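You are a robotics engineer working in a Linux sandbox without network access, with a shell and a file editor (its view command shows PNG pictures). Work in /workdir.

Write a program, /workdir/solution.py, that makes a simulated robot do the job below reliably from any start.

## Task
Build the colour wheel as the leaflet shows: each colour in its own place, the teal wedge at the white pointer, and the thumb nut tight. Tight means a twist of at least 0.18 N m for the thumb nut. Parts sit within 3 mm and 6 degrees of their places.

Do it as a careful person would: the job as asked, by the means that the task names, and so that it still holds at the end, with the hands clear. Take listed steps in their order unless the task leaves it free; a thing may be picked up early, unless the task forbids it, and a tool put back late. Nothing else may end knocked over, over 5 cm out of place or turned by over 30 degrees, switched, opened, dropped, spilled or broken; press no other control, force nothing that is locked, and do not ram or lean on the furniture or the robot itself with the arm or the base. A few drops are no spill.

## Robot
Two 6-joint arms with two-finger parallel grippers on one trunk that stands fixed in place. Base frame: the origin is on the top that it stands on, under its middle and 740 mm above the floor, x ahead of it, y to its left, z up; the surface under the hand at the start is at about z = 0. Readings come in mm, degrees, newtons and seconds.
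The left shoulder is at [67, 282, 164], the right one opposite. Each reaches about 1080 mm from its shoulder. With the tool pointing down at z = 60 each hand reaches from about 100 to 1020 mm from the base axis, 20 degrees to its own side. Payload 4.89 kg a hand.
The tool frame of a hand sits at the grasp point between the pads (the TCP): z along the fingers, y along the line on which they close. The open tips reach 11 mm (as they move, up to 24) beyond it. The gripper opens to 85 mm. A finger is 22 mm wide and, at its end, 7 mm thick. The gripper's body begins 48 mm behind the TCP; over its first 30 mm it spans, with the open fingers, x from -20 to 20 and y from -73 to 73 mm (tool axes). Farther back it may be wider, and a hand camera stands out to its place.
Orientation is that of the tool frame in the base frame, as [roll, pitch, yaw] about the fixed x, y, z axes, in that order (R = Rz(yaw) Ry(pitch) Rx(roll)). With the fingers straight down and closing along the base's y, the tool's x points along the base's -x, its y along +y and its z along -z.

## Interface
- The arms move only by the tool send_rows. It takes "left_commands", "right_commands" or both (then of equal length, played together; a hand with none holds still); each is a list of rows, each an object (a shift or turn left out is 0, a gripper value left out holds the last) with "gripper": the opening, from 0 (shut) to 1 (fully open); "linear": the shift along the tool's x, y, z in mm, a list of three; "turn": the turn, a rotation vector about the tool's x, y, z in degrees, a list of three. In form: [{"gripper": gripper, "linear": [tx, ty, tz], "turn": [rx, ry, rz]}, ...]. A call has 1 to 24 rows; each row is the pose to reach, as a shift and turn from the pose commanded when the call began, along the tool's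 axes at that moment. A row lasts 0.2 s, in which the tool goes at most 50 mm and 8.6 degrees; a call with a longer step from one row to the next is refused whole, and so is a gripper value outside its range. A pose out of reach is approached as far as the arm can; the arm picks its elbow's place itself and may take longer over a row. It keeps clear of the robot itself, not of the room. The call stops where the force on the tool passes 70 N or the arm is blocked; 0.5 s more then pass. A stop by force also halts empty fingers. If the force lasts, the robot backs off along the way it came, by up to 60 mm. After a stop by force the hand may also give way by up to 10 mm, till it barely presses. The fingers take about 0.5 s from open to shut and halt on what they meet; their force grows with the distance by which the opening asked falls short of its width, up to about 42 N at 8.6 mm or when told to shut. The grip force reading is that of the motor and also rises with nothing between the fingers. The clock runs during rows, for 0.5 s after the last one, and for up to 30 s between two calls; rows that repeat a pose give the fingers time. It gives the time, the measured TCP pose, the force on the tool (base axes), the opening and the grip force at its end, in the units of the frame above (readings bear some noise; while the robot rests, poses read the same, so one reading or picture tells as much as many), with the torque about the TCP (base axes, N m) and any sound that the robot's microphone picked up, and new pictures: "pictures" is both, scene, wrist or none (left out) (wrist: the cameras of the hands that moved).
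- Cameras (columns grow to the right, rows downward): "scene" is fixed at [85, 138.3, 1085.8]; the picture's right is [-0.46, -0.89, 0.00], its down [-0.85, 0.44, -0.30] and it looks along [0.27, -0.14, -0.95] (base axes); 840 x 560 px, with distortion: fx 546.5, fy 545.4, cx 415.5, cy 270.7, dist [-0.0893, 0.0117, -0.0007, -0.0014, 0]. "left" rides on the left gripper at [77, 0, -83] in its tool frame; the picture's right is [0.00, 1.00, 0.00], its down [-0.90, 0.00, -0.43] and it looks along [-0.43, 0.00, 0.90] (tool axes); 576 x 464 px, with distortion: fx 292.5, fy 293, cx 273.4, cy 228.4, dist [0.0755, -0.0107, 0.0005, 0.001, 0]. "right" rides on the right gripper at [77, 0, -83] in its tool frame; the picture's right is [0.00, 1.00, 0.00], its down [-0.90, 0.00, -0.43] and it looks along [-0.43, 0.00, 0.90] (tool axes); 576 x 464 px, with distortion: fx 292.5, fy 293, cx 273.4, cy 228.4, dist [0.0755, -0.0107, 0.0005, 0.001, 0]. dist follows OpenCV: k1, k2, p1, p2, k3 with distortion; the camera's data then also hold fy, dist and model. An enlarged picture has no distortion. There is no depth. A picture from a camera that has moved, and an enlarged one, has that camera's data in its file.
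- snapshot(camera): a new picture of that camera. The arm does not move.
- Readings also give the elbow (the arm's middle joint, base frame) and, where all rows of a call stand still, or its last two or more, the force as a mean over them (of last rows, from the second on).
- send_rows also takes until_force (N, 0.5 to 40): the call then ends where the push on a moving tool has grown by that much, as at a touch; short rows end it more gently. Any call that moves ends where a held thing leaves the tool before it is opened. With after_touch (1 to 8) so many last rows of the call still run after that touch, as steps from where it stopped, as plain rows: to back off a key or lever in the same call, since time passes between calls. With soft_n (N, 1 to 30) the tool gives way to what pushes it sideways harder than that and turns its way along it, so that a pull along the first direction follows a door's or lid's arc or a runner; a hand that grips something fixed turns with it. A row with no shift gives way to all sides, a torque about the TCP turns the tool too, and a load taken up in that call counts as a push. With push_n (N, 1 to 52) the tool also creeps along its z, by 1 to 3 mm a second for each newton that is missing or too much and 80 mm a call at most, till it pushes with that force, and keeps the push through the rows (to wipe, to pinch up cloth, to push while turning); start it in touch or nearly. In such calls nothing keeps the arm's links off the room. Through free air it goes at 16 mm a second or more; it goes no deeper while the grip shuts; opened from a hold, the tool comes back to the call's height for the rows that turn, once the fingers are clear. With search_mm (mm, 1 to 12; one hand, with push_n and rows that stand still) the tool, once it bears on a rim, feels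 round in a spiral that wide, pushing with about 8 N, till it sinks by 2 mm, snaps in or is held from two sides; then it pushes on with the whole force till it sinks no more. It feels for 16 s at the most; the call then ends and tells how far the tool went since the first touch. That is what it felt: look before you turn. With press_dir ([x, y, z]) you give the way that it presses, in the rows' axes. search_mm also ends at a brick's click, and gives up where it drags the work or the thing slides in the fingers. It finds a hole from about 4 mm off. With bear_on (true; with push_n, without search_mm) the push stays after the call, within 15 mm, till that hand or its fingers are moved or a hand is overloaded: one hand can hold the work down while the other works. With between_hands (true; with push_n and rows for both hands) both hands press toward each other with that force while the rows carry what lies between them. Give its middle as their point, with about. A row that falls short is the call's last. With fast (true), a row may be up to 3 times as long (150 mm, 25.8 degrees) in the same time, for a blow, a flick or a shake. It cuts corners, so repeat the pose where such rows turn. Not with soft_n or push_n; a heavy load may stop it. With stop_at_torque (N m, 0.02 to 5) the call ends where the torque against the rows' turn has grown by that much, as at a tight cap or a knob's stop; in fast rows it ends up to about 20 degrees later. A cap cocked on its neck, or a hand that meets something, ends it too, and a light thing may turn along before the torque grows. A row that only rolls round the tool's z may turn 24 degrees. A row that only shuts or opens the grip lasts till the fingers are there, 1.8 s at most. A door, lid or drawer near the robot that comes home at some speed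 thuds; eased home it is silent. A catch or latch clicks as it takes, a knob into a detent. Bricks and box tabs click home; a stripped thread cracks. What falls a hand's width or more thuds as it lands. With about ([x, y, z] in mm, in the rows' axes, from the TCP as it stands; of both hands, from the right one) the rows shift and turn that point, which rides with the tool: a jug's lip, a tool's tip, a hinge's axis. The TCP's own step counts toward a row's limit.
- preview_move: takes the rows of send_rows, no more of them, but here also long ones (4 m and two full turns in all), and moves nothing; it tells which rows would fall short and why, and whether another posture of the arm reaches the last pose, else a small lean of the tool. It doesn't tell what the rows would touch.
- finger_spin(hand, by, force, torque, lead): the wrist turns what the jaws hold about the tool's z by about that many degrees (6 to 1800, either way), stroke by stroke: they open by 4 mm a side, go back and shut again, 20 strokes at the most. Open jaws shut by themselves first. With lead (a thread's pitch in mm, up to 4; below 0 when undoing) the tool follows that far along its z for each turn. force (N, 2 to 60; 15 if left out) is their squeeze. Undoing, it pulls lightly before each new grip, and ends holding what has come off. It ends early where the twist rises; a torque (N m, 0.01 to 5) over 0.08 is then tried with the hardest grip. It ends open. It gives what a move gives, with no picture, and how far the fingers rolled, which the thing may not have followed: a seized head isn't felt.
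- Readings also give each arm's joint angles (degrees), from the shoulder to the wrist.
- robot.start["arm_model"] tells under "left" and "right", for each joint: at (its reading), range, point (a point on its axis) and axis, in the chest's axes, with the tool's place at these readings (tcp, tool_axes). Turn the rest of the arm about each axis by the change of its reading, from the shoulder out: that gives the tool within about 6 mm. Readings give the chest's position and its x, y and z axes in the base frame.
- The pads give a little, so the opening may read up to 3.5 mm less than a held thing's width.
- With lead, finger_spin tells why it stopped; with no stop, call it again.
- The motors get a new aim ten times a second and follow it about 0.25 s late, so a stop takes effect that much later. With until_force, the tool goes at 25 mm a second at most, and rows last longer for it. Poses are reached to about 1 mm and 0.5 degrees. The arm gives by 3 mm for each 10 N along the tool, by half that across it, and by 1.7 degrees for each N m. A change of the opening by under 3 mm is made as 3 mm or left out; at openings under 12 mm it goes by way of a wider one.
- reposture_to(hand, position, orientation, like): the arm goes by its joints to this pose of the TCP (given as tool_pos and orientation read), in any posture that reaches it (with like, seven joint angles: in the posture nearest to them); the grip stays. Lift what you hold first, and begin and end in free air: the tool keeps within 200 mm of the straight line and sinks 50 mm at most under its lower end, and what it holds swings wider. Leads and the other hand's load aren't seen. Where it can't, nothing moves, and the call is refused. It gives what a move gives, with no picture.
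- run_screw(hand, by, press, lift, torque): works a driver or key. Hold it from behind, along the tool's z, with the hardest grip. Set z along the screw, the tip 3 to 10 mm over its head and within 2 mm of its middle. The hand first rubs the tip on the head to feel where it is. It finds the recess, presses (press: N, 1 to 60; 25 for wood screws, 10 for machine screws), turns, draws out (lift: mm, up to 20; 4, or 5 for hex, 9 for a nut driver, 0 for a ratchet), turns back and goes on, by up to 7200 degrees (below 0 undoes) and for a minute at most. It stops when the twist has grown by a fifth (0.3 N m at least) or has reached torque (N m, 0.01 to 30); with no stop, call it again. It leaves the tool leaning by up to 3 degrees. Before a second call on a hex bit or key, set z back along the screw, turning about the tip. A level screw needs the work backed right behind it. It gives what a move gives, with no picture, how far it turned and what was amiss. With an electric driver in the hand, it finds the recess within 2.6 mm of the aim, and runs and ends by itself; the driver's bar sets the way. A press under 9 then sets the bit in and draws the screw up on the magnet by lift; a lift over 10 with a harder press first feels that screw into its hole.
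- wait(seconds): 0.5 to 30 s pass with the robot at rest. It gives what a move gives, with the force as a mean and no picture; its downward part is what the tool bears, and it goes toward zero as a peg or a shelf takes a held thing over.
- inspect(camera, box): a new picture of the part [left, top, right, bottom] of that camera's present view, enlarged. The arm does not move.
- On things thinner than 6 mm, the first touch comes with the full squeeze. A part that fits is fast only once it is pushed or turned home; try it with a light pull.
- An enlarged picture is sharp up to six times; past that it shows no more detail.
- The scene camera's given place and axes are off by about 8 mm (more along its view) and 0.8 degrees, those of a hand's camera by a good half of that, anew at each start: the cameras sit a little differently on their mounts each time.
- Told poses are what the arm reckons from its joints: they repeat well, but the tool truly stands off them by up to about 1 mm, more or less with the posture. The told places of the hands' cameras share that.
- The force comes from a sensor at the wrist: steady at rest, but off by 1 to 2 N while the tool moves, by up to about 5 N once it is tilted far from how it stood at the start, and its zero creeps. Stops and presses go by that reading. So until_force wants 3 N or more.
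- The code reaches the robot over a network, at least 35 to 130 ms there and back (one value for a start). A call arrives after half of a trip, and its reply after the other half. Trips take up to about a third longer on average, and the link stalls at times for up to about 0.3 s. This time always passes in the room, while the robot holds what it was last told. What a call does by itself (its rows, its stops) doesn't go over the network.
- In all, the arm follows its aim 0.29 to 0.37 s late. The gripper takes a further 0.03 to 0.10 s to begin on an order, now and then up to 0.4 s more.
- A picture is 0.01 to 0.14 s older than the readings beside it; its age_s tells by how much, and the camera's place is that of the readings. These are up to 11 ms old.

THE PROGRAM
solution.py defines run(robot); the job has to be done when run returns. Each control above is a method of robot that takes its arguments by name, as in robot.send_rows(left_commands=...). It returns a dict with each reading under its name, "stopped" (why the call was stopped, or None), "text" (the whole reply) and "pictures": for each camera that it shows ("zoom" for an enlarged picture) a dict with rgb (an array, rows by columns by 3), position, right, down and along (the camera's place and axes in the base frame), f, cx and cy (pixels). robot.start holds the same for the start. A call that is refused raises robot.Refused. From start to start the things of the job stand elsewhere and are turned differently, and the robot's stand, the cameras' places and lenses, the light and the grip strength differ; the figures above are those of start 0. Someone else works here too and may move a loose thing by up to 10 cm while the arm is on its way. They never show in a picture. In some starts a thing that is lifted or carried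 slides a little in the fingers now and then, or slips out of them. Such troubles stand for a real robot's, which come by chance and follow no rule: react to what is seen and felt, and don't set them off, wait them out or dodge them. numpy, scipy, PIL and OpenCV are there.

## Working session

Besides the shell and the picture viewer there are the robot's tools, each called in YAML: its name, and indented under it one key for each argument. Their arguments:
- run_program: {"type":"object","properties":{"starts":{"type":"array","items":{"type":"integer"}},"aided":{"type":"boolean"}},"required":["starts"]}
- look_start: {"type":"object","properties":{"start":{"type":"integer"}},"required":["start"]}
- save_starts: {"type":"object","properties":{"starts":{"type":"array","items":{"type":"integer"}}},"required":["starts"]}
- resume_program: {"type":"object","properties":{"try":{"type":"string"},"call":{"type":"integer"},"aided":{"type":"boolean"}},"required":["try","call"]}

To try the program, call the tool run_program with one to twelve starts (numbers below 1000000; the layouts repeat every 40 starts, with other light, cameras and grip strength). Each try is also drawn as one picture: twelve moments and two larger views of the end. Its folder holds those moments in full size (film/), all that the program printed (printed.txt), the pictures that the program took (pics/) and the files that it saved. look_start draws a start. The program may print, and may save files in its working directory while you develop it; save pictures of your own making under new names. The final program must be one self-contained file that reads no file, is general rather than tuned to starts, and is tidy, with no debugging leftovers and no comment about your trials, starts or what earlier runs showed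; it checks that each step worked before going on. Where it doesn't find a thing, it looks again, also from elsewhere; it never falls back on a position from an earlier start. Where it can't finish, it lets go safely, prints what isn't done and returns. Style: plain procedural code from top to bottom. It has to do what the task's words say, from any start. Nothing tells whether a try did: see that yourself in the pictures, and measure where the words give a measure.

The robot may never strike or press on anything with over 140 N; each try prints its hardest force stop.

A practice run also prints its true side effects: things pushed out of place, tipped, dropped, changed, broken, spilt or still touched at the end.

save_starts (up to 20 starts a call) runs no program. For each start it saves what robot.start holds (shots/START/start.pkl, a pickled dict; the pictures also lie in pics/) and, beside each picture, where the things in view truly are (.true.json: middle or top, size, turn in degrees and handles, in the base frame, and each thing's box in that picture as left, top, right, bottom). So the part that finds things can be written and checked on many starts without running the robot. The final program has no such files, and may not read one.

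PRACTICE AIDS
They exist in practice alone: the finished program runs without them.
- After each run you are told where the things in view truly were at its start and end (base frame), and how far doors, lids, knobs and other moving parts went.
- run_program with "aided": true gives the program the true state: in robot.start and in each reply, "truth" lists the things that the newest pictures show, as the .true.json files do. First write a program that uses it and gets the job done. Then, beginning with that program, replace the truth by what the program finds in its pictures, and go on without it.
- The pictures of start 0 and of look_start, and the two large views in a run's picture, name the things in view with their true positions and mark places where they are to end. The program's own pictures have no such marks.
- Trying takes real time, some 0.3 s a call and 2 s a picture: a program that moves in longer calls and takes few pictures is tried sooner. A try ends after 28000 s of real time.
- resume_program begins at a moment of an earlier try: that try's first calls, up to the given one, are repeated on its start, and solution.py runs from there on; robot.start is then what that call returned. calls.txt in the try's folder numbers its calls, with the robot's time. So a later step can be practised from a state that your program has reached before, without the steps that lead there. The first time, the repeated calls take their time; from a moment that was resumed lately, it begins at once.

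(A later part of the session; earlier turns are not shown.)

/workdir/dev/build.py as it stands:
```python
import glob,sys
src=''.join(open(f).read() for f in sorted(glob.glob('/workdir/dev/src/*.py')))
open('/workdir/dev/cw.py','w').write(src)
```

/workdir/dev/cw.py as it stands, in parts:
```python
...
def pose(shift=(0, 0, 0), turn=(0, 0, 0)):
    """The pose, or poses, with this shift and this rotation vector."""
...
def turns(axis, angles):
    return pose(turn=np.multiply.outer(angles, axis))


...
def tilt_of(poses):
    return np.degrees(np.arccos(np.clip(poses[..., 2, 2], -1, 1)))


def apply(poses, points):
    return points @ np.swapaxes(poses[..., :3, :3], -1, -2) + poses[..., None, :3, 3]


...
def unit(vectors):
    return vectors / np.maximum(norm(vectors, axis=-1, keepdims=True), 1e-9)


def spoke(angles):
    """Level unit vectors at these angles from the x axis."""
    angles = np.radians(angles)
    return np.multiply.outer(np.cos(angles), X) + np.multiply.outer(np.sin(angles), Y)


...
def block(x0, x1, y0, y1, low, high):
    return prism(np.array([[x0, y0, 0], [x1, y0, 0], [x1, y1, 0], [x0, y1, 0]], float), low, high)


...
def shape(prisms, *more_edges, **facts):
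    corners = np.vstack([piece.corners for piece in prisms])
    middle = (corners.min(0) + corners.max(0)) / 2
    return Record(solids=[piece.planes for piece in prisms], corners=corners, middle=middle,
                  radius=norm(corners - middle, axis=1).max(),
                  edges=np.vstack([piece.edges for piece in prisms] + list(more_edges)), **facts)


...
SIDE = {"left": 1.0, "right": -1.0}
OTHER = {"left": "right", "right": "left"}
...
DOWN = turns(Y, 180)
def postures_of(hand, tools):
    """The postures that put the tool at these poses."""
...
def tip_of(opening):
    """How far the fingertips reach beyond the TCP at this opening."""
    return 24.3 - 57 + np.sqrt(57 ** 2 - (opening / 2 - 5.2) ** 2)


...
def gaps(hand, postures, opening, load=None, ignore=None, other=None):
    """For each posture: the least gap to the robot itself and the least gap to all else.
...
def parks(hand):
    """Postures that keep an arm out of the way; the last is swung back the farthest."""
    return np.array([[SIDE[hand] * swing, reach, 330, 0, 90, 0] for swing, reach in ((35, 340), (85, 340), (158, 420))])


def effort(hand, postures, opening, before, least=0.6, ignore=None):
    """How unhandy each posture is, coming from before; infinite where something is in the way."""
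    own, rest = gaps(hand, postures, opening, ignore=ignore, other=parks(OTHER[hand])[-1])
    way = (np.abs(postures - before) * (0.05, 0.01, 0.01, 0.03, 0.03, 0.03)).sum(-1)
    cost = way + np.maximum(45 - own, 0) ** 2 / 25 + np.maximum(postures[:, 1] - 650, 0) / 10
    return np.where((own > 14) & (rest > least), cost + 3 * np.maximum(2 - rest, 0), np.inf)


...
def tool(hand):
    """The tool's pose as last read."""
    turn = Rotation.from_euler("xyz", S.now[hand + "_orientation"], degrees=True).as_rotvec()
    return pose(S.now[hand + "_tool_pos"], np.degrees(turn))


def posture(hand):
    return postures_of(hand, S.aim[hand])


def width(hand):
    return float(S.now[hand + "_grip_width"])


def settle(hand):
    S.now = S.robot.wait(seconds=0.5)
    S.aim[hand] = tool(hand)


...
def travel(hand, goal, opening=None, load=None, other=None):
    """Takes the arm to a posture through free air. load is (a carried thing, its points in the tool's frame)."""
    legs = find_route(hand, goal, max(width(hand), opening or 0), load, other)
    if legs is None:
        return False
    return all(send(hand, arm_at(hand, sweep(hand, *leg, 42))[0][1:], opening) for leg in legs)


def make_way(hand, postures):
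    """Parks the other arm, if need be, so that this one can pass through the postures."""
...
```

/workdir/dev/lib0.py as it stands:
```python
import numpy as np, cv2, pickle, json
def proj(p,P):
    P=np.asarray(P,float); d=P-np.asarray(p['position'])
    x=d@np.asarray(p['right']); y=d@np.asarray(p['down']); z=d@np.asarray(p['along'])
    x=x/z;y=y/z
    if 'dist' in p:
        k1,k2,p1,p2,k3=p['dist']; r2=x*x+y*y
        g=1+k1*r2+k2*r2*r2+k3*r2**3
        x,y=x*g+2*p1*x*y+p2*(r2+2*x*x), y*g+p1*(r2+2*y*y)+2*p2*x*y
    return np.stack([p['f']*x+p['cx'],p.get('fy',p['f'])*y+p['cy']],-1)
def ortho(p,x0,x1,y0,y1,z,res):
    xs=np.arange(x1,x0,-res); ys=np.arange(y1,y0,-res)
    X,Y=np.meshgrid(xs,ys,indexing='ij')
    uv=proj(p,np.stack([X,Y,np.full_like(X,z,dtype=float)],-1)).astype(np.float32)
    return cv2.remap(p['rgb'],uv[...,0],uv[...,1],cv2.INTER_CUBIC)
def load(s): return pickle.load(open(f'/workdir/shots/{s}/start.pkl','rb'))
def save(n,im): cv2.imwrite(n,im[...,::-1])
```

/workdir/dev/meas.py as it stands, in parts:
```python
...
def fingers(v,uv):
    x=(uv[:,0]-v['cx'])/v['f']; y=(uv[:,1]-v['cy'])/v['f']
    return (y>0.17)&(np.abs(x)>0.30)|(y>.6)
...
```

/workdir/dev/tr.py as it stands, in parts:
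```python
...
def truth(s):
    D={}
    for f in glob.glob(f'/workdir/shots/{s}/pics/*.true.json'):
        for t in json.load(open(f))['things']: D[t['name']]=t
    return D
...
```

run_program:
  starts: [0,1,2,3,4,5,6,7,8,9,10,13]
  aided: true

```text
start 0: the program ran to its end; ended at 19 s after 11 calls; force stops 0; side effects: none; picture: runs/009_start0/film.png
truly, at the start (base frame, mm): teal wedge middle [167.0, -248.0, 16.0], turned -100.0 degrees; navy wedge middle [226.0, 247.0, 28.0], turned 128.0 degrees; plum wedge middle [358.0, -244.0, 28.0], turned -110.0 degrees; pink wedge middle [362.0, 230.0, 28.0], turned 90.0 degrees; red wedge middle [185.0, -154.0, 21.0], turned -174.0 degrees; coral wedge middle [458.0, 230.0, 28.0], turned -90.0 degrees; mustard wedge middle [358.0, -151.0, 28.0], turned -65.0 degrees; cream wedge middle [212.0, 347.0, 28.0], turned 95.0 degrees; brown wedge middle [462.0, -150.0, 28.0], turned 90.0 degrees; sage wedge middle [358.0, 325.0, 28.0], turned -80.0 degrees; white sample disc middle [316.0, 480.0, 18.0], turned 171.0 degrees; grey sample disc middle [194.0, 438.0, 18.0], turned -33.0 degrees; black sample disc middle [445.0, 420.0, 23.0], turned -90.0 degrees; gold sample disc middle [460.0, 325.0, 23.0], turned -90.0 degrees; hub plate middle [465.0, -260.0, 21.0], turned -90.0 degrees; steel washer middle [330.0, -345.0, 22.0], turned -90.0 degrees
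truly, at the end (base frame, mm): teal wedge middle [167.0, -248.0, 16.0], turned -100.0 degrees; navy wedge middle [226.0, 247.0, 28.0], turned 128.0 degrees; plum wedge middle [358.0, -244.0, 28.0], turned -110.0 degrees; pink wedge middle [362.0, 230.0, 28.0], turned 90.0 degrees; red wedge middle [185.0, -154.0, 21.0], turned -174.0 degrees; coral wedge middle [458.0, 230.0, 28.0], turned -90.0 degrees; mustard wedge middle [358.0, -151.0, 28.0], turned -65.0 degrees; cream wedge middle [212.0, 347.0, 28.0], turned 95.0 degrees; brown wedge middle [462.0, -150.0, 28.0], turned 90.0 degrees; sage wedge middle [358.0, 325.0, 28.0], turned -80.0 degrees; white sample disc middle [316.0, 480.0, 18.0], turned 171.0 degrees; grey sample disc middle [194.0, 438.0, 18.0], turned -33.0 degrees; black sample disc middle [445.0, 420.0, 23.0], turned -90.0 degrees; gold sample disc middle [460.0, 325.0, 23.0], turned -90.0 degrees; hub plate middle [465.0, -260.0, 21.0], turned -90.0 degrees; steel washer middle [330.0, -345.0, 22.0], turned -90.0 degrees

start 1: the program ran to its end; ended at 19 s after 11 calls; force stops 0; side effects: none; picture: runs/009_start1/film.png
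truly, at the start (base frame, mm): teal wedge middle [222.0, -265.0, 28.0], turned -25.0 degrees; navy wedge middle [169.0, 197.0, 16.0], turned -87.0 degrees; plum wedge middle [358.0, -244.0, 28.0], turned -110.0 degrees; pink wedge middle [362.0, 230.0, 28.0], turned 90.0 degrees; red wedge middle [181.0, -148.0, 22.0], turned 86.0 degrees; coral wedge middle [458.0, 230.0, 28.0], turned -90.0 degrees; mustard wedge middle [358.0, -151.0, 28.0], turned -65.0 degrees; cream wedge middle [165.0, 307.0, 16.0], turned -108.0 degrees; brown wedge middle [462.0, -150.0, 28.0], turned 90.0 degrees; sage wedge middle [272.0, 331.0, 28.0], turned 7.0 degrees; white sample disc middle [355.0, 420.0, 23.0], turned -90.0 degrees; grey sample disc middle [290.0, 460.0, 23.0], turned 168.0 degrees; black sample disc middle [445.0, 420.0, 23.0], turned -90.0 degrees; gold sample disc middle [460.0, 325.0, 23.0], turned -90.0 degrees; hub plate middle [465.0, -260.0, 21.0], turned -90.0 degrees; steel washer middle [330.0, -345.0, 22.0], turned -90.0 degrees
truly, at the end (base frame, mm): teal wedge middle [222.0, -265.0, 28.0], turned -25.0 degrees; navy wedge middle [169.0, 197.0, 16.0], turned -87.0 degrees; plum wedge middle [358.0, -244.0, 28.0], turned -110.0 degrees; pink wedge middle [362.0, 230.0, 28.0], turned 90.0 degrees; red wedge middle [181.0, -148.0, 22.0], turned 86.0 degrees; coral wedge middle [458.0, 230.0, 28.0], turned -90.0 degrees; mustard wedge middle [358.0, -151.0, 28.0], turned -65.0 degrees; cream wedge middle [165.0, 307.0, 16.0], turned -108.0 degrees; brown wedge middle [462.0, -150.0, 28.0], turned 90.0 degrees; sage wedge middle [272.0, 331.0, 28.0], turned 7.0 degrees; white sample disc middle [355.0, 420.0, 23.0], turned -90.0 degrees; grey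 sample disc middle [290.0, 460.0, 23.0], turned 168.0 degrees; black sample disc middle [445.0, 420.0, 23.0], turned -90.0 degrees; gold sample disc middle [460.0, 325.0, 23.0], turned -90.0 degrees; hub plate middle [465.0, -260.0, 21.0], turned -90.0 degrees; steel washer middle [330.0, -345.0, 22.0], turned -90.0 degrees

start 2: the program ran to its end; ended at 19 s after 11 calls; force stops 0; side effects: none; picture: runs/009_start2/film.png
truly, at the start (base frame, mm): teal wedge middle [183.0, -261.0, 16.0], turned 16.0 degrees; navy wedge middle [258.0, 229.0, 28.0], turned -65.0 degrees; plum wedge middle [358.0, -244.0, 28.0], turned -110.0 degrees; pink wedge middle [362.0, 230.0, 28.0], turned 90.0 degrees; red wedge middle [258.0, -150.0, 28.0], turned -80.0 degrees; coral wedge middle [458.0, 230.0, 28.0], turned -90.0 degrees; mustard wedge middle [358.0, -151.0, 28.0], turned -65.0 degrees; cream wedge middle [233.0, 343.0, 28.0], turned 81.0 degrees; brown wedge middle [462.0, -150.0, 28.0], turned 90.0 degrees; sage wedge middle [358.0, 325.0, 28.0], turned -80.0 degrees; white sample disc middle [355.0, 420.0, 23.0], turned -90.0 degrees; black sample disc middle [445.0, 420.0, 23.0], turned -90.0 degrees; gold sample disc middle [460.0, 325.0, 23.0], turned -90.0 degrees; hub plate middle [465.0, -260.0, 21.0], turned -90.0 degrees; steel washer middle [330.0, -345.0, 22.0], turned -90.0 degrees; thumb nut middle [148.0, -342.0, 14.0], turned 74.0 degrees
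truly, at the end (base frame, mm): teal wedge middle [183.0, -261.0, 16.0], turned 16.0 degrees; navy wedge middle [258.0, 229.0, 28.0], turned -65.0 degrees; plum wedge middle [358.0, -244.0, 28.0], turned -110.0 degrees; pink wedge middle [362.0, 230.0, 28.0], turned 90.0 degrees; red wedge middle [258.0, -150.0, 28.0], turned -80.0 degrees; coral wedge middle [458.0, 230.0, 28.0], turned -90.0 degrees; mustard wedge middle [358.0, -151.0, 28.0], turned -65.0 degrees; cream wedge middle [233.0, 343.0, 28.0], turned 81.0 degrees; brown wedge middle [462.0, -150.0, 28.0], turned 90.0 degrees; sage wedge middle [358.0, 325.0, 28.0], turned -80.0 degrees; white sample disc middle [355.0, 420.0, 23.0], turned -90.0 degrees; grey sample disc middle [268.0, 479.0, 19.0], turned -135.0 degrees; black sample disc middle [445.0, 420.0, 23.0], turned -90.0 degrees; gold sample disc middle [460.0, 325.0, 23.0], turned -90.0 degrees; hub plate middle [465.0, -260.0, 21.0], turned -90.0 degrees; steel washer middle [330.0, -345.0, 22.0], turned -90.0 degrees

start 3: the program ran to its end; ended at 19 s after 11 calls; force stops 0; side effects: none; picture: runs/009_start3/film.png
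truly, at the start (base frame, mm): teal wedge middle [164.0, -267.0, 16.0], turned -177.0 degrees; navy wedge middle [258.0, 179.0, 28.0], turned -65.0 degrees; plum wedge middle [358.0, -294.0, 28.0], turned -110.0 degrees; pink wedge middle [362.0, 180.0, 28.0], turned 90.0 degrees; red wedge middle [257.0, -233.0, 28.0], turned 9.0 degrees; coral wedge middle [484.0, 171.0, 28.0], turned -163.0 degrees; mustard wedge middle [358.0, -201.0, 28.0], turned -65.0 degrees; cream wedge middle [243.0, 278.0, 28.0], turned 24.0 degrees; brown wedge middle [462.0, -200.0, 28.0], turned 90.0 degrees; sage wedge middle [358.0, 275.0, 28.0], turned -80.0 degrees; white sample disc middle [208.0, 375.0, 23.0], turned 85.0 degrees; grey sample disc middle [265.0, 370.0, 23.0], turned -90.0 degrees; black sample disc middle [445.0, 370.0, 23.0], turned -90.0 degrees; gold sample disc middle [460.0, 275.0, 23.0], turned -90.0 degrees; hub plate middle [465.0, -310.0, 21.0], turned -90.0 degrees; steel washer middle [330.0, -395.0, 22.0], turned -90.0 degrees
truly, at the end (base frame, mm): teal wedge middle [164.0, -267.0, 16.0], turned -177.0 degrees; navy wedge middle [258.0, 179.0, 28.0], turned -65.0 degrees; pink wedge middle [362.0, 180.0, 28.0], turned 90.0 degrees; red wedge middle [257.0, -233.0, 28.0], turned 9.0 degrees; coral wedge middle [484.0, 171.0, 28.0], turned -163.0 degrees; cream wedge middle [243.0, 278.0, 28.0], turned 24.0 degrees; sage wedge middle [358.0, 275.0, 28.0], turned -80.0 degrees; white sample disc middle [208.0, 375.0, 23.0], turned 85.0 degrees; grey sample disc middle [265.0, 370.0, 23.0], turned -90.0 degrees; black sample disc middle [445.0, 370.0, 23.0], turned -90.0 degrees; gold sample disc middle [460.0, 275.0, 23.0], turned -90.0 degrees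; hub plate middle [465.0, -310.0, 21.0], turned -90.0 degrees; steel washer middle [330.0, -395.0, 22.0], turned -90.0 degrees

start 4: the program ran to its end; ended at 21 s after 11 calls; force stops 0; side effects: none; picture: runs/009_start4/film.png
truly, at the start (base frame, mm): teal wedge middle [232.0, -281.0, 28.0], turned 75.0 degrees; navy wedge middle [175.0, 222.0, 19.0], turned -172.0 degrees; plum wedge middle [358.0, -244.0, 28.0], turned -110.0 degrees; pink wedge middle [362.0, 230.0, 28.0], turned 90.0 degrees; red wedge middle [215.0, -170.0, 28.0], turned 160.0 degrees; coral wedge middle [482.0, 255.0, 28.0], turned -90.0 degrees; mustard wedge middle [358.0, -151.0, 28.0], turned -65.0 degrees; cream wedge middle [164.0, 355.0, 16.0], turned -114.0 degrees; brown wedge middle [462.0, -150.0, 28.0], turned 90.0 degrees; sage wedge middle [358.0, 325.0, 28.0], turned -80.0 degrees; white sample disc middle [323.0, 479.0, 19.0], turned 176.0 degrees; grey sample disc middle [208.0, 454.0, 23.0], turned -89.0 degrees; black sample disc middle [445.0, 420.0, 23.0], turned -90.0 degrees; gold sample disc middle [460.0, 325.0, 23.0], turned -90.0 degrees; hub plate middle [465.0, -260.0, 21.0], turned -90.0 degrees; steel washer middle [330.0, -345.0, 22.0], turned -90.0 degrees
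truly, at the end (base frame, mm): teal wedge middle [232.0, -281.0, 28.0], turned 75.0 degrees; navy wedge middle [175.0, 222.0, 19.0], turned -172.0 degrees; plum wedge middle [358.0, -244.0, 28.0], turned -110.0 degrees; pink wedge middle [362.0, 230.0, 28.0], turned 90.0 degrees; red wedge middle [215.0, -170.0, 28.0], turned 160.0 degrees; coral wedge middle [482.0, 255.0, 28.0], turned -90.0 degrees; mustard wedge middle [358.0, -151.0, 28.0], turned -65.0 degrees; cream wedge middle [164.0, 355.0, 16.0], turned -114.0 degrees; brown wedge middle [462.0, -150.0, 28.0], turned 90.0 degrees; sage wedge middle [358.0, 325.0, 28.0], turned -80.0 degrees; white sample disc middle [323.0, 479.0, 19.0], turned 176.0 degrees; grey sample disc middle [208.0, 454.0, 23.0], turned -89.0 degrees; black sample disc middle [445.0, 420.0, 23.0], turned -90.0 degrees; gold sample disc middle [460.0, 325.0, 23.0], turned -90.0 degrees; hub plate middle [465.0, -260.0, 21.0], turned -90.0 degrees; steel washer middle [330.0, -345.0, 22.0], turned -90.0 degrees

start 5: the program ran to its end; ended at 19 s after 11 calls; force stops 0; side effects: none; picture: runs/009_start5/film.png
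truly, at the start (base frame, mm): teal wedge middle [227.0, -313.0, 28.0], turned 126.0 degrees; navy wedge middle [194.0, 226.0, 24.0], turned -143.0 degrees; plum wedge middle [358.0, -244.0, 28.0], turned -110.0 degrees; pink wedge middle [362.0, 230.0, 28.0], turned 90.0 degrees; red wedge middle [240.0, -154.0, 28.0], turned 105.0 degrees; coral wedge middle [458.0, 230.0, 28.0], turned -90.0 degrees; mustard wedge middle [358.0, -151.0, 28.0], turned -65.0 degrees; cream wedge middle [246.0, 349.0, 28.0], turned 176.0 degrees; brown wedge middle [462.0, -150.0, 28.0], turned 90.0 degrees; sage wedge middle [358.0, 325.0, 28.0], turned -80.0 degrees; white sample disc middle [355.0, 420.0, 23.0], turned -90.0 degrees; grey sample disc middle [214.0, 483.0, 18.0], turned -18.0 degrees; black sample disc middle [445.0, 420.0, 23.0], turned -90.0 degrees; gold sample disc middle [460.0, 325.0, 23.0], turned -90.0 degrees; hub plate middle [465.0, -260.0, 21.0], turned -90.0 degrees; steel washer middle [330.0, -345.0, 22.0], turned -90.0 degrees
truly, at the end (base frame, mm): teal wedge middle [227.0, -313.0, 28.0], turned 126.0 degrees; navy wedge middle [194.0, 226.0, 24.0], turned -143.0 degrees; plum wedge middle [358.0, -244.0, 28.0], turned -110.0 degrees; pink wedge middle [362.0, 230.0, 28.0], turned 90.0 degrees; red wedge middle [240.0, -154.0, 28.0], turned 105.0 degrees; coral wedge middle [458.0, 230.0, 28.0], turned -90.0 degrees; mustard wedge middle [358.0, -151.0, 28.0], turned -65.0 degrees; cream wedge middle [246.0, 349.0, 28.0], turned 176.0 degrees; brown wedge middle [462.0, -150.0, 28.0], turned 90.0 degrees; sage wedge middle [358.0, 325.0, 28.0], turned -80.0 degrees; white sample disc middle [355.0, 420.0, 23.0], turned -90.0 degrees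; grey sample disc middle [214.0, 483.0, 18.0], turned -18.0 degrees; black sample disc middle [445.0, 420.0, 23.0], turned -90.0 degrees; gold sample disc middle [460.0, 325.0, 23.0], turned -90.0 degrees; hub plate middle [465.0, -260.0, 21.0], turned -90.0 degrees; steel washer middle [330.0, -345.0, 22.0], turned -90.0 degrees

start 6: the program ran to its end; ended at 19 s after 11 calls; force stops 0; side effects: none; picture: runs/009_start6/film.png
truly, at the start (base frame, mm): teal wedge middle [185.0, -311.0, 28.0], turned -47.0 degrees; navy wedge middle [208.0, 179.0, 28.0], turned -65.0 degrees; plum wedge middle [308.0, -294.0, 28.0], turned -110.0 degrees; pink wedge middle [312.0, 180.0, 28.0], turned 90.0 degrees; red wedge middle [208.0, -200.0, 28.0], turned -80.0 degrees; coral wedge middle [408.0, 180.0, 28.0], turned -90.0 degrees; mustard wedge middle [308.0, -201.0, 28.0], turned -65.0 degrees; cream wedge middle [208.0, 276.0, 28.0], turned -110.0 degrees; brown wedge middle [412.0, -200.0, 28.0], turned 90.0 degrees; sage wedge middle [308.0, 275.0, 28.0], turned -80.0 degrees; white sample disc middle [305.0, 370.0, 23.0], turned -90.0 degrees; grey sample disc middle [236.0, 399.0, 23.0], turned -68.0 degrees; black sample disc middle [395.0, 370.0, 23.0], turned -90.0 degrees; gold sample disc middle [410.0, 275.0, 23.0], turned -90.0 degrees; hub plate middle [415.0, -310.0, 21.0], turned -90.0 degrees; steel washer middle [280.0, -395.0, 22.0], turned -90.0 degrees
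truly, at the end (base frame, mm): teal wedge middle [185.0, -311.0, 28.0], turned -47.0 degrees; navy wedge middle [208.0, 179.0, 28.0], turned -65.0 degrees; plum wedge middle [308.0, -294.0, 28.0], turned -110.0 degrees; pink wedge middle [312.0, 180.0, 28.0], turned 90.0 degrees; red wedge middle [208.0, -200.0, 28.0], turned -80.0 degrees; coral wedge middle [408.0, 180.0, 28.0], turned -90.0 degrees; mustard wedge middle [308.0, -201.0, 28.0], turned -65.0 degrees; cream wedge middle [208.0, 276.0, 28.0], turned -110.0 degrees; brown wedge middle [412.0, -200.0, 28.0], turned 90.0 degrees; sage wedge middle [308.0, 275.0, 28.0], turned -80.0 degrees; white sample disc middle [305.0, 370.0, 23.0], turned -90.0 degrees; grey sample disc middle [236.0, 399.0, 23.0], turned -68.0 degrees; black sample disc middle [395.0, 370.0, 23.0], turned -90.0 degrees; gold sample disc middle [410.0, 275.0, 23.0], turned -90.0 degrees; hub plate middle [415.0, -310.0, 21.0], turned -90.0 degrees; steel washer middle [280.0, -395.0, 22.0], turned -90.0 degrees

start 7: the program ran to its end; ended at 19 s after 11 calls; force stops 0; side effects: none; picture: runs/009_start7/film.png
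truly, at the start (base frame, mm): teal wedge middle [232.0, -287.0, 28.0], turned -179.0 degrees; navy wedge middle [170.0, 229.0, 20.0], turned -47.0 degrees; plum wedge middle [358.0, -244.0, 28.0], turned -110.0 degrees; pink wedge middle [362.0, 230.0, 28.0], turned 90.0 degrees; red wedge middle [258.0, -150.0, 28.0], turned -80.0 degrees; coral wedge middle [458.0, 230.0, 28.0], turned -90.0 degrees; mustard wedge middle [358.0, -151.0, 28.0], turned -65.0 degrees; cream wedge middle [187.0, 337.0, 21.0], turned -21.0 degrees; brown wedge middle [478.0, -147.0, 28.0], turned 12.0 degrees; sage wedge middle [358.0, 325.0, 28.0], turned -80.0 degrees; white sample disc middle [316.0, 483.0, 17.0], turned 117.0 degrees; grey sample disc middle [180.0, 429.0, 18.0], turned 94.0 degrees; black sample disc middle [445.0, 420.0, 23.0], turned -90.0 degrees; gold sample disc middle [460.0, 325.0, 23.0], turned -90.0 degrees; hub plate middle [465.0, -260.0, 21.0], turned -90.0 degrees; steel washer middle [330.0, -345.0, 22.0], turned -90.0 degrees
truly, at the end (base frame, mm): teal wedge middle [232.0, -287.0, 28.0], turned -179.0 degrees; navy wedge middle [170.0, 229.0, 20.0], turned -47.0 degrees; plum wedge middle [358.0, -244.0, 28.0], turned -110.0 degrees; pink wedge middle [362.0, 230.0, 28.0], turned 90.0 degrees; red wedge middle [258.0, -150.0, 28.0], turned -80.0 degrees; coral wedge middle [458.0, 230.0, 28.0], turned -90.0 degrees; mustard wedge middle [358.0, -151.0, 28.0], turned -65.0 degrees; cream wedge middle [187.0, 337.0, 21.0], turned -21.0 degrees; brown wedge middle [478.0, -147.0, 28.0], turned 12.0 degrees; sage wedge middle [358.0, 325.0, 28.0], turned -80.0 degrees; white sample disc middle [316.0, 483.0, 17.0], turned 117.0 degrees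; grey sample disc middle [180.0, 429.0, 18.0], turned 94.0 degrees; black sample disc middle [445.0, 420.0, 23.0], turned -90.0 degrees; gold sample disc middle [460.0, 325.0, 23.0], turned -90.0 degrees; hub plate middle [465.0, -260.0, 21.0], turned -90.0 degrees; steel washer middle [330.0, -345.0, 22.0], turned -90.0 degrees

start 8: the program ran to its end; ended at 18 s after 11 calls; force stops 0; side effects: none; picture: runs/009_start8/film.png
truly, at the start (base frame, mm): teal wedge middle [191.0, -245.0, 24.0], turned 61.0 degrees; navy wedge middle [157.0, 224.0, 16.0], turned -20.0 degrees; plum wedge middle [358.0, -244.0, 28.0], turned -110.0 degrees; pink wedge middle [362.0, 230.0, 28.0], turned 90.0 degrees; red wedge middle [258.0, -150.0, 28.0], turned -80.0 degrees; coral wedge middle [458.0, 230.0, 28.0], turned -90.0 degrees; mustard wedge middle [358.0, -151.0, 28.0], turned -65.0 degrees; cream wedge middle [191.0, 376.0, 23.0], turned -168.0 degrees; brown wedge middle [459.0, -140.0, 28.0], turned 81.0 degrees; sage wedge middle [358.0, 325.0, 28.0], turned -80.0 degrees; white sample disc middle [240.0, 484.0, 17.0], turned 171.0 degrees; grey sample disc middle [311.0, 424.0, 23.0], turned 125.0 degrees; black sample disc middle [445.0, 420.0, 23.0], turned -90.0 degrees; gold sample disc middle [460.0, 325.0, 23.0], turned -90.0 degrees; hub plate middle [465.0, -260.0, 21.0], turned -90.0 degrees; steel washer middle [330.0, -345.0, 22.0], turned -90.0 degrees
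truly, at the end (base frame, mm): teal wedge middle [191.0, -245.0, 24.0], turned 61.0 degrees; navy wedge middle [157.0, 224.0, 16.0], turned -20.0 degrees; plum wedge middle [358.0, -244.0, 28.0], turned -110.0 degrees; pink wedge middle [362.0, 230.0, 28.0], turned 90.0 degrees; red wedge middle [258.0, -150.0, 28.0], turned -80.0 degrees; coral wedge middle [458.0, 230.0, 28.0], turned -90.0 degrees; mustard wedge middle [358.0, -151.0, 28.0], turned -65.0 degrees; cream wedge middle [191.0, 376.0, 23.0], turned -168.0 degrees; brown wedge middle [459.0, -140.0, 28.0], turned 81.0 degrees; sage wedge middle [358.0, 325.0, 28.0], turned -80.0 degrees; white sample disc middle [240.0, 484.0, 17.0], turned 171.0 degrees; grey sample disc middle [311.0, 424.0, 23.0], turned 125.0 degrees; black sample disc middle [445.0, 420.0, 23.0], turned -90.0 degrees; gold sample disc middle [460.0, 325.0, 23.0], turned -90.0 degrees; hub plate middle [465.0, -260.0, 21.0], turned -90.0 degrees; steel washer middle [330.0, -345.0, 22.0], turned -90.0 degrees

start 9: the program ran to its end; ended at 18 s after 11 calls; force stops 0; side effects: none; picture: runs/009_start9/film.png
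truly, at the start (base frame, mm): teal wedge middle [161.0, -338.0, 16.0], turned -72.0 degrees; navy wedge middle [155.0, 127.0, 16.0], turned -166.0 degrees; plum wedge middle [358.0, -294.0, 28.0], turned -110.0 degrees; pink wedge middle [362.0, 180.0, 28.0], turned 90.0 degrees; red wedge middle [257.0, -212.0, 28.0], turned 163.0 degrees; coral wedge middle [458.0, 180.0, 28.0], turned -90.0 degrees; mustard wedge middle [358.0, -201.0, 28.0], turned -65.0 degrees; cream wedge middle [181.0, 319.0, 16.0], turned 13.0 degrees; brown wedge middle [462.0, -200.0, 28.0], turned 90.0 degrees; sage wedge middle [358.0, 275.0, 28.0], turned -80.0 degrees; white sample disc middle [195.0, 391.0, 19.0], turned 99.0 degrees; grey sample disc middle [270.0, 342.0, 23.0], turned -33.0 degrees; black sample disc middle [315.0, 431.0, 18.0], turned -8.0 degrees; gold sample disc middle [460.0, 275.0, 23.0], turned -90.0 degrees; hub plate middle [465.0, -310.0, 21.0], turned -90.0 degrees; steel washer middle [330.0, -395.0, 22.0], turned -90.0 degrees
truly, at the end (base frame, mm): teal wedge middle [161.0, -338.0, 16.0], turned -72.0 degrees; navy wedge middle [155.0, 127.0, 16.0], turned -166.0 degrees; plum wedge middle [358.0, -294.0, 28.0], turned -110.0 degrees; pink wedge middle [362.0, 180.0, 28.0], turned 90.0 degrees; red wedge middle [257.0, -212.0, 28.0], turned 163.0 degrees; coral wedge middle [458.0, 180.0, 28.0], turned -90.0 degrees; mustard wedge middle [358.0, -201.0, 28.0], turned -65.0 degrees; cream wedge middle [181.0, 319.0, 16.0], turned 13.0 degrees; brown wedge middle [462.0, -200.0, 28.0], turned 90.0 degrees; sage wedge middle [358.0, 275.0, 28.0], turned -80.0 degrees; white sample disc middle [195.0, 391.0, 19.0], turned 99.0 degrees; grey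 sample disc middle [270.0, 342.0, 23.0], turned -33.0 degrees; black sample disc middle [315.0, 431.0, 18.0], turned -8.0 degrees; gold sample disc middle [460.0, 275.0, 23.0], turned -90.0 degrees; hub plate middle [465.0, -310.0, 21.0], turned -90.0 degrees; steel washer middle [330.0, -395.0, 22.0], turned -90.0 degrees

start 10: the program ran to its end; ended at 18 s after 10 calls; force stops 0; side effects: none; picture: runs/009_start10/film.png
truly, at the start (base frame, mm): teal wedge middle [167.0, -120.0, 20.0], turned -56.0 degrees; plum wedge middle [358.0, -44.0, 28.0], turned -110.0 degrees; pink wedge middle [362.0, 430.0, 28.0], turned 90.0 degrees; red wedge middle [166.0, 33.0, 16.0], turned -109.0 degrees; coral wedge middle [458.0, 430.0, 28.0], turned -90.0 degrees; mustard wedge middle [358.0, 49.0, 28.0], turned -65.0 degrees; cream wedge middle [171.0, 557.0, 21.0], turned 95.0 degrees; brown wedge middle [462.0, 50.0, 28.0], turned 90.0 degrees; sage wedge middle [358.0, 525.0, 28.0], turned -80.0 degrees; white sample disc middle [355.0, 620.0, 23.0], turned -90.0 degrees; grey sample disc middle [219.0, 657.0, 23.0], turned -108.0 degrees; black sample disc middle [445.0, 620.0, 23.0], turned -90.0 degrees; gold sample disc middle [460.0, 525.0, 23.0], turned -90.0 degrees; hub plate middle [465.0, -60.0, 21.0], turned -90.0 degrees; steel washer middle [330.0, -145.0, 22.0], turned -90.0 degrees; thumb nut middle [246.0, -217.0, 14.0], turned -142.0 degrees
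truly, at the end (base frame, mm): teal wedge middle [167.0, -120.0, 20.0], turned -56.0 degrees; navy wedge middle [258.0, 429.0, 28.0], turned -65.0 degrees; plum wedge middle [358.0, -44.0, 28.0], turned -110.0 degrees; red wedge middle [166.0, 33.0, 16.0], turned -109.0 degrees; coral wedge middle [458.0, 430.0, 28.0], turned -90.0 degrees; mustard wedge middle [358.0, 49.0, 28.0], turned -65.0 degrees; brown wedge middle [462.0, 50.0, 28.0], turned 90.0 degrees; sage wedge middle [358.0, 525.0, 28.0], turned -80.0 degrees; white sample disc middle [355.0, 620.0, 23.0], turned -90.0 degrees; grey sample disc middle [219.0, 657.0, 23.0], turned -108.0 degrees; black sample disc middle [445.0, 620.0, 23.0], turned -90.0 degrees; gold sample disc middle [460.0, 525.0, 23.0], turned -90.0 degrees; hub plate middle [465.0, -60.0, 21.0], turned -90.0 degrees; steel washer middle [330.0, -145.0, 22.0], turned -90.0 degrees; thumb nut middle [246.0, -217.0, 14.0], turned -142.0 degrees

start 13: the program ran to its end; ended at 17 s after 10 calls; force stops 0; side effects: none; picture: runs/009_start13/film.png
truly, at the start (base frame, mm): teal wedge middle [134.0, 100.0, 24.0], turned 46.0 degrees; navy wedge middle [144.0, 585.0, 25.0], turned 133.0 degrees; plum wedge middle [308.0, 106.0, 28.0], turned -110.0 degrees; pink wedge middle [312.0, 580.0, 28.0], turned 90.0 degrees; red wedge middle [165.0, 208.0, 28.0], turned 167.0 degrees; coral wedge middle [398.0, 579.0, 28.0], turned 90.0 degrees; mustard wedge middle [308.0, 199.0, 28.0], turned -65.0 degrees; cream wedge middle [155.0, 723.0, 28.0], turned -12.0 degrees; brown wedge middle [421.0, 210.0, 28.0], turned 10.0 degrees; sage wedge middle [308.0, 675.0, 28.0], turned -80.0 degrees; white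 sample disc middle [305.0, 770.0, 23.0], turned -90.0 degrees; grey sample disc middle [238.0, 814.0, 23.0], turned -47.0 degrees; black sample disc middle [142.0, 827.0, 17.0], turned 52.0 degrees; gold sample disc middle [410.0, 675.0, 23.0], turned -90.0 degrees; hub plate middle [415.0, 90.0, 21.0], turned -90.0 degrees; steel washer middle [280.0, 5.0, 22.0], turned -90.0 degrees
truly, at the end (base frame, mm): teal wedge middle [134.0, 100.0, 24.0], turned 46.0 degrees; navy wedge middle [144.0, 585.0, 25.0], turned 133.0 degrees; plum wedge middle [308.0, 106.0, 28.0], turned -110.0 degrees; pink wedge middle [312.0, 580.0, 28.0], turned 90.0 degrees; red wedge middle [165.0, 208.0, 28.0], turned 167.0 degrees; coral wedge middle [398.0, 579.0, 28.0], turned 90.0 degrees; mustard wedge middle [308.0, 199.0, 28.0], turned -65.0 degrees; cream wedge middle [155.0, 723.0, 28.0], turned -12.0 degrees; brown wedge middle [421.0, 210.0, 28.0], turned 10.0 degrees; sage wedge middle [308.0, 675.0, 28.0], turned -80.0 degrees; white sample disc middle [305.0, 770.0, 23.0], turned -90.0 degrees; grey sample disc middle [238.0, 814.0, 23.0], turned -47.0 degrees; black sample disc middle [142.0, 827.0, 17.0], turned 52.0 degrees; gold sample disc middle [410.0, 675.0, 23.0], turned -90.0 degrees; hub plate middle [415.0, 90.0, 21.0], turned -90.0 degrees; steel washer middle [280.0, 5.0, 22.0], turned -90.0 degrees
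```

```bash
cd /workdir; python3 - <<'E'
import pickle,cv2,numpy as np
ims=[]
for s in (0,1,2,3,4,5,6,7,8,9,10,13):
    B,S=pickle.load(open(f'runs/009_start{s}/shots.pkl','rb')); ims.append(cv2.resize(S[0]['rgb'],(480,320),interpolation=cv2.INTER_AREA))
    if s==0: print([(v['rgb'].shape,round(v['f'])) for v in S])
cv2.imwrite('dev/a.png',np.vstack([np.hstack(ims[i:i+3]) for i in range(0,12,3)])[...,::-1])
E
```

```text
[((564, 840, 3), 502), ((564, 840, 3), 1623), ((564, 840, 3), 1238), ((564, 840, 3), 1219), ((564, 840, 3), 1313)]
```

View /workdir/dev/a.png

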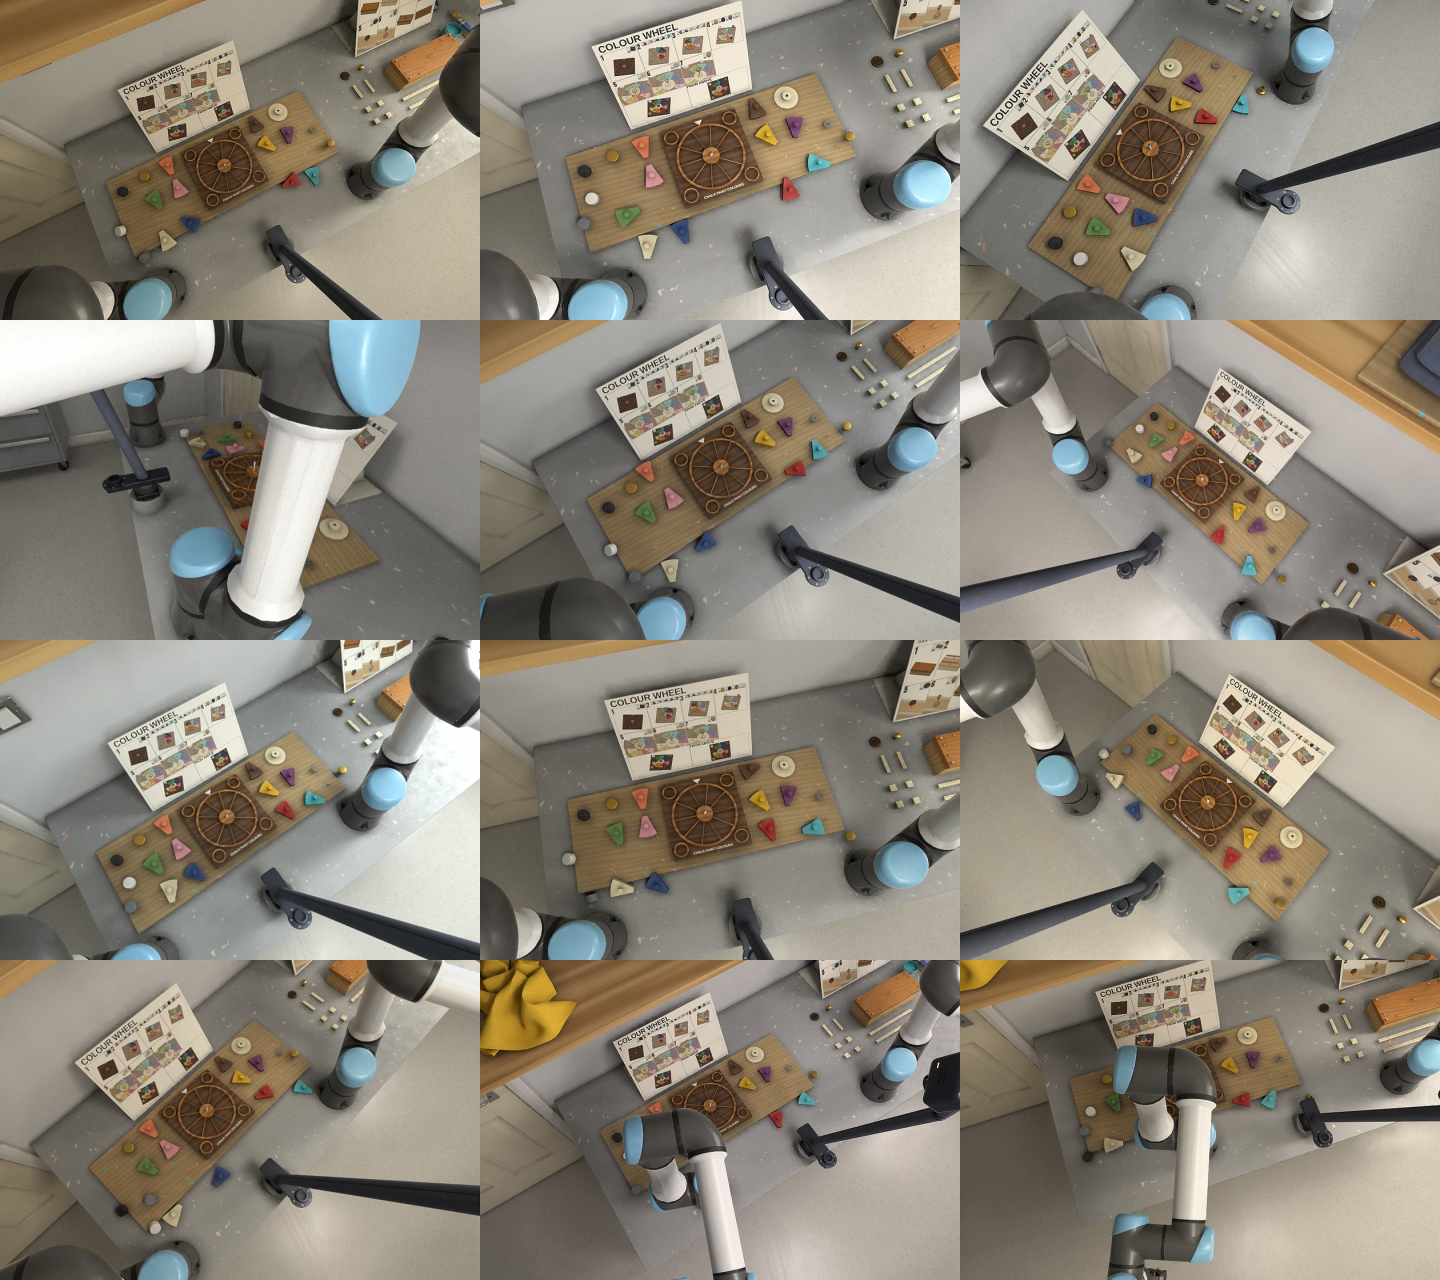

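```bash
cd /workdir/dev; python3 - <<'E'
import pickle,cv2,numpy as np
from lib0 import proj
ims=[]
for s in (0,1,2,4,5,6,7,8,9,10,13,3):
    B,S=pickle.load(open(f'../runs/009_start{s}/shots.pkl','rb')); v=S[4]
    t,y=np.meshgrid(np.linspace(.45,-.05,210),np.linspace(30,-190,280),indexing='ij')
    P=B+np.stack([180+192*t,y,265*t],-1); uv=proj(v,P).astype('f4'); ims.append(cv2.remap(v['rgb'],uv[...,0],uv[...,1],cv2.INTER_CUBIC))
cv2.imwrite('a.png',np.vstack([np.hstack(ims[i:i+4]) for i in range(0,12,4)])[...,::-1])
print({k:v for k,v in S[2].items() if k not in('rgb','truth')},S[0]['along'])
E
```

```text
{'position': array([ -25.9, -788.8,  644.8]), 'right': array([ 0.9313, -0.3643,  0.    ]), 'down': array([-0.2109, -0.5391, -0.8154]), 'along': array([ 0.297 ,  0.7594, -0.5789]), 'f': 1325.9, 'cx': 188.7, 'cy': -2.9, 'age_s': 0.106, 'tag': 'right'} [ 0.297   0.7594 -0.5789]
```

View /workdir/dev/a.png

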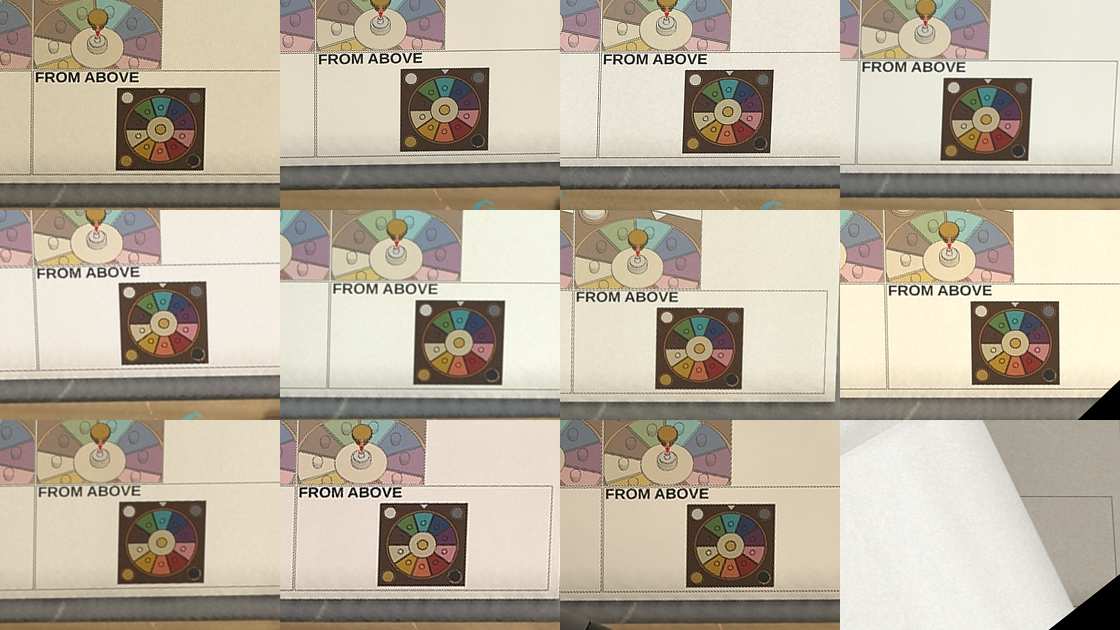

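```bash
cd /workdir/dev/src && cat > c_pictures.py <<'E'


# ---------------------------------------------------------------- pictures

def camera_of(picture):
    axes = np.transpose([picture["right"], picture["down"], picture["along"]])
    return pose(picture["position"], np.degrees(Rotation.from_matrix(axes).as_rotvec()))


def project(view, points):
    local = (points - view.camera[:3, 3]) @ view.camera[:3, :3]
    return view.f * local[..., :2] / np.maximum(local[..., 2:], 1) + view.centre


def sample(image, pixels):
    pixels = np.atleast_2d(pixels).astype(np.float32)
    flat = pixels if pixels.ndim == 3 else pixels[None]
    values = cv2.remap(image, flat, None, cv2.INTER_LINEAR, borderMode=cv2.BORDER_REPLICATE)
    return values if pixels.ndim == 3 else values[0]


def in_frame(view, points, border=3):
    pixels = project(view, points)
    return ((pixels > border) & (pixels < np.array(view.rgb.shape[1::-1]) - border)).all(-1)


def finger_solids(opening):
    """Convex solids, in the tool's frame, that cover what a hand's camera sees of its fingers."""
    half, tip = opening / 2, tip_of(opening)
    boxes = [(11.5, half + 0.5, half + 10, tip - 40, tip + 0.5), (15, half + 3, half + 30, tip - 62, tip - 26),
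             (22, 0, 76, -90, tip - 46)]
    return [block(-x, x, *sorted((side * y0, side * y1)), z0, z1).planes
            for x, y0, y1, z0, z1 in boxes for side in (1, -1)]


def view_of(picture, hand, opening):
    """A picture with its true camera, the tool's pose, and its colours made ready for finding edges."""
    told, light = camera_of(picture), np.log(picture["rgb"].astype(np.float32) + 30)
    tones = light @ np.float32([[0.33, 1.1, 0], [0.45, -1.1, 0.8], [0.22, 0, -0.8]])
    return Record(hand=hand, rgb=picture["rgb"], f=picture["f"], centre=np.array([picture["cx"], picture["cy"]]),
                  told=told, camera=told @ S.skew[hand], tool=told @ inv(S.mount[hand]), fingers=finger_solids(opening),
                  tones=[cv2.GaussianBlur(tones, (0, 0), blur) for blur in (0.8, 1.6, 3.2)])


def photograph(hand, target=None, span=None):
    """The whole view of a hand's camera, or an enlarged part that is span wide at the target."""
    settle(hand)
    lens = S.robot.start["pictures"][hand]
    size = np.array(lens["rgb"].shape[1::-1])
    middle = half = size / 2
    if target is not None:
        x, y, z = apply(inv(tool(hand) @ S.mount[hand] @ S.skew[hand]), target)[0]
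        half = half * np.clip(lens["f"] * span / z / size[0], 0.17, 1)
        bulge = 1 + lens.get("dist", [0])[0] * (x * x + y * y) / (z * z)
        middle = np.clip(lens["f"] * bulge * np.array([x, y]) / z + (lens["cx"], lens["cy"]), half, size - half)
    box = [int(round(value)) for value in (*(middle - half), *(middle + half))]
    return view_of(S.robot.inspect(camera=hand, box=box)["pictures"]["zoom"], hand, width(hand))


def lookouts(hand, target, distance):
    """Postures from which a hand's camera has the target in plain view, and how unhandy each is."""
    leans = [Z * 0] + [lean * spoke(angle) for lean in (15, 32, 48) for angle in range(0, 360, 45)]
    tools = (pose(turn=leans)[:, None] @ turns(Z, np.arange(0, 360, 30)) @ DOWN).reshape(-1, 4, 4)
    eye = S.mount[hand][:3, 3]
    sight = np.linspace(eye, eye + distance * unit(Z - 0.22 * X), 10)
    tools[:, :3, 3] = target - tools[:, :3, :3] @ sight[-1]
    postures = postures_of(hand, tools)
    cost = effort(hand, postures, 85, posture(hand), least=25)
    blocked = gaps(hand, postures, 85, sight[2:], other=parks(OTHER[hand])[-1])[0] < 14
    slant = np.degrees(np.arccos(-tools[:, 2, :3] @ unit(sight[-1] - eye)))
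    return postures, np.where(blocked, np.inf, cost + slant / 3 + tilt_of(DOWN @ tools) / 10)


def go_to_best(hand, postures, cost):
    """Takes the open hand to the handiest of the postures that it can get to."""
    for k in np.argsort(cost)[:4]:
        if np.isfinite(cost[k]) and make_way(hand, [postures[k]]) and travel(hand, postures[k], 85):
            return True
    return False
E
cd /workdir; python3 dev/build.py
cat > solution.py <<'E'
import sys,os,time,pickle
sys.path.insert(0,'/workdir/dev')
from cw import *
import cw, tr
def run(robot):
    s=int(os.getcwd().split('start')[1])%40
    S.robot=robot; S.now=robot.start; S.aim={h:tool(h) for h in SIDE}; S.wheel=None; S.things=[]
    S.mount={h:inv(tool(h))@camera_of(robot.start['pictures'][h]) for h in SIDE}; S.skew={h:np.eye(4) for h in SIDE}
    hub=tr.truth(s)['hub plate']['centre']; B=np.array([hub[0]-110,hub[1]+300,0]); out=[]; tag=['']
    vo=cw.view_of
    def view_of(p,h,o): out.append(dict(p=p,hand=h,opening=o,tag=tag[0])); return vo(p,h,o)
    cw.view_of=view_of
    ins=robot.inspect; truth={}
    class R:
        start=robot.start
        def __getattr__(s,k): return getattr(robot,k)
        def inspect(s,**k):
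            r=ins(**k); truth.update({t['name']:t for t in r.get('truth',[])}); return r
    S.robot=R()
    def look(h,P,d,span,t,want=None):
        U,c=lookouts(h,np.array(P,float),d)
        if want is not None: c=c+np.abs(U[:,3:]-want).sum(1)
        if not go_to_best(h,U,c): print('no look',h,P,np.isfinite(c).sum(),S.now['text'][:100]); return
        tag[0]=t; photograph(h,*((np.array(P,float),span) if span else ()))
    look('left',(340,190,0),460,None,'find')
    S.wheel=Record(pose=pose(B))
    for h in SIDE:
        sd=SIDE[h]
        if h=='right' and B[1]>300: h='left'
        else:
            for want in ((0,90,-110),(20,90,-40),(-10,105,40),(0,75,110)): look(h,B+[0,0,44],290,340,'cal',want)
        for x,y in ((50,200),(50,380),(-130,380),(-130,200)): look(h,B+[x,sd*y,20],380,440,'survey')
        for n,t in list(truth.items()):
            c=np.array(t['centre'])
            if sd*(c[1]-B[1])>0 and abs(c[1]-B[1])<470 and(t['tilt']>5 or 'wedge' not in n and t['centre'][0]-B[0]<0): look(h,c,220,150,'close '+n)
    pickle.dump(dict(B=B,views=out,mount=S.mount,truth=truth),open('shots.pkl','wb'))
E
```

```text
(no output)
```

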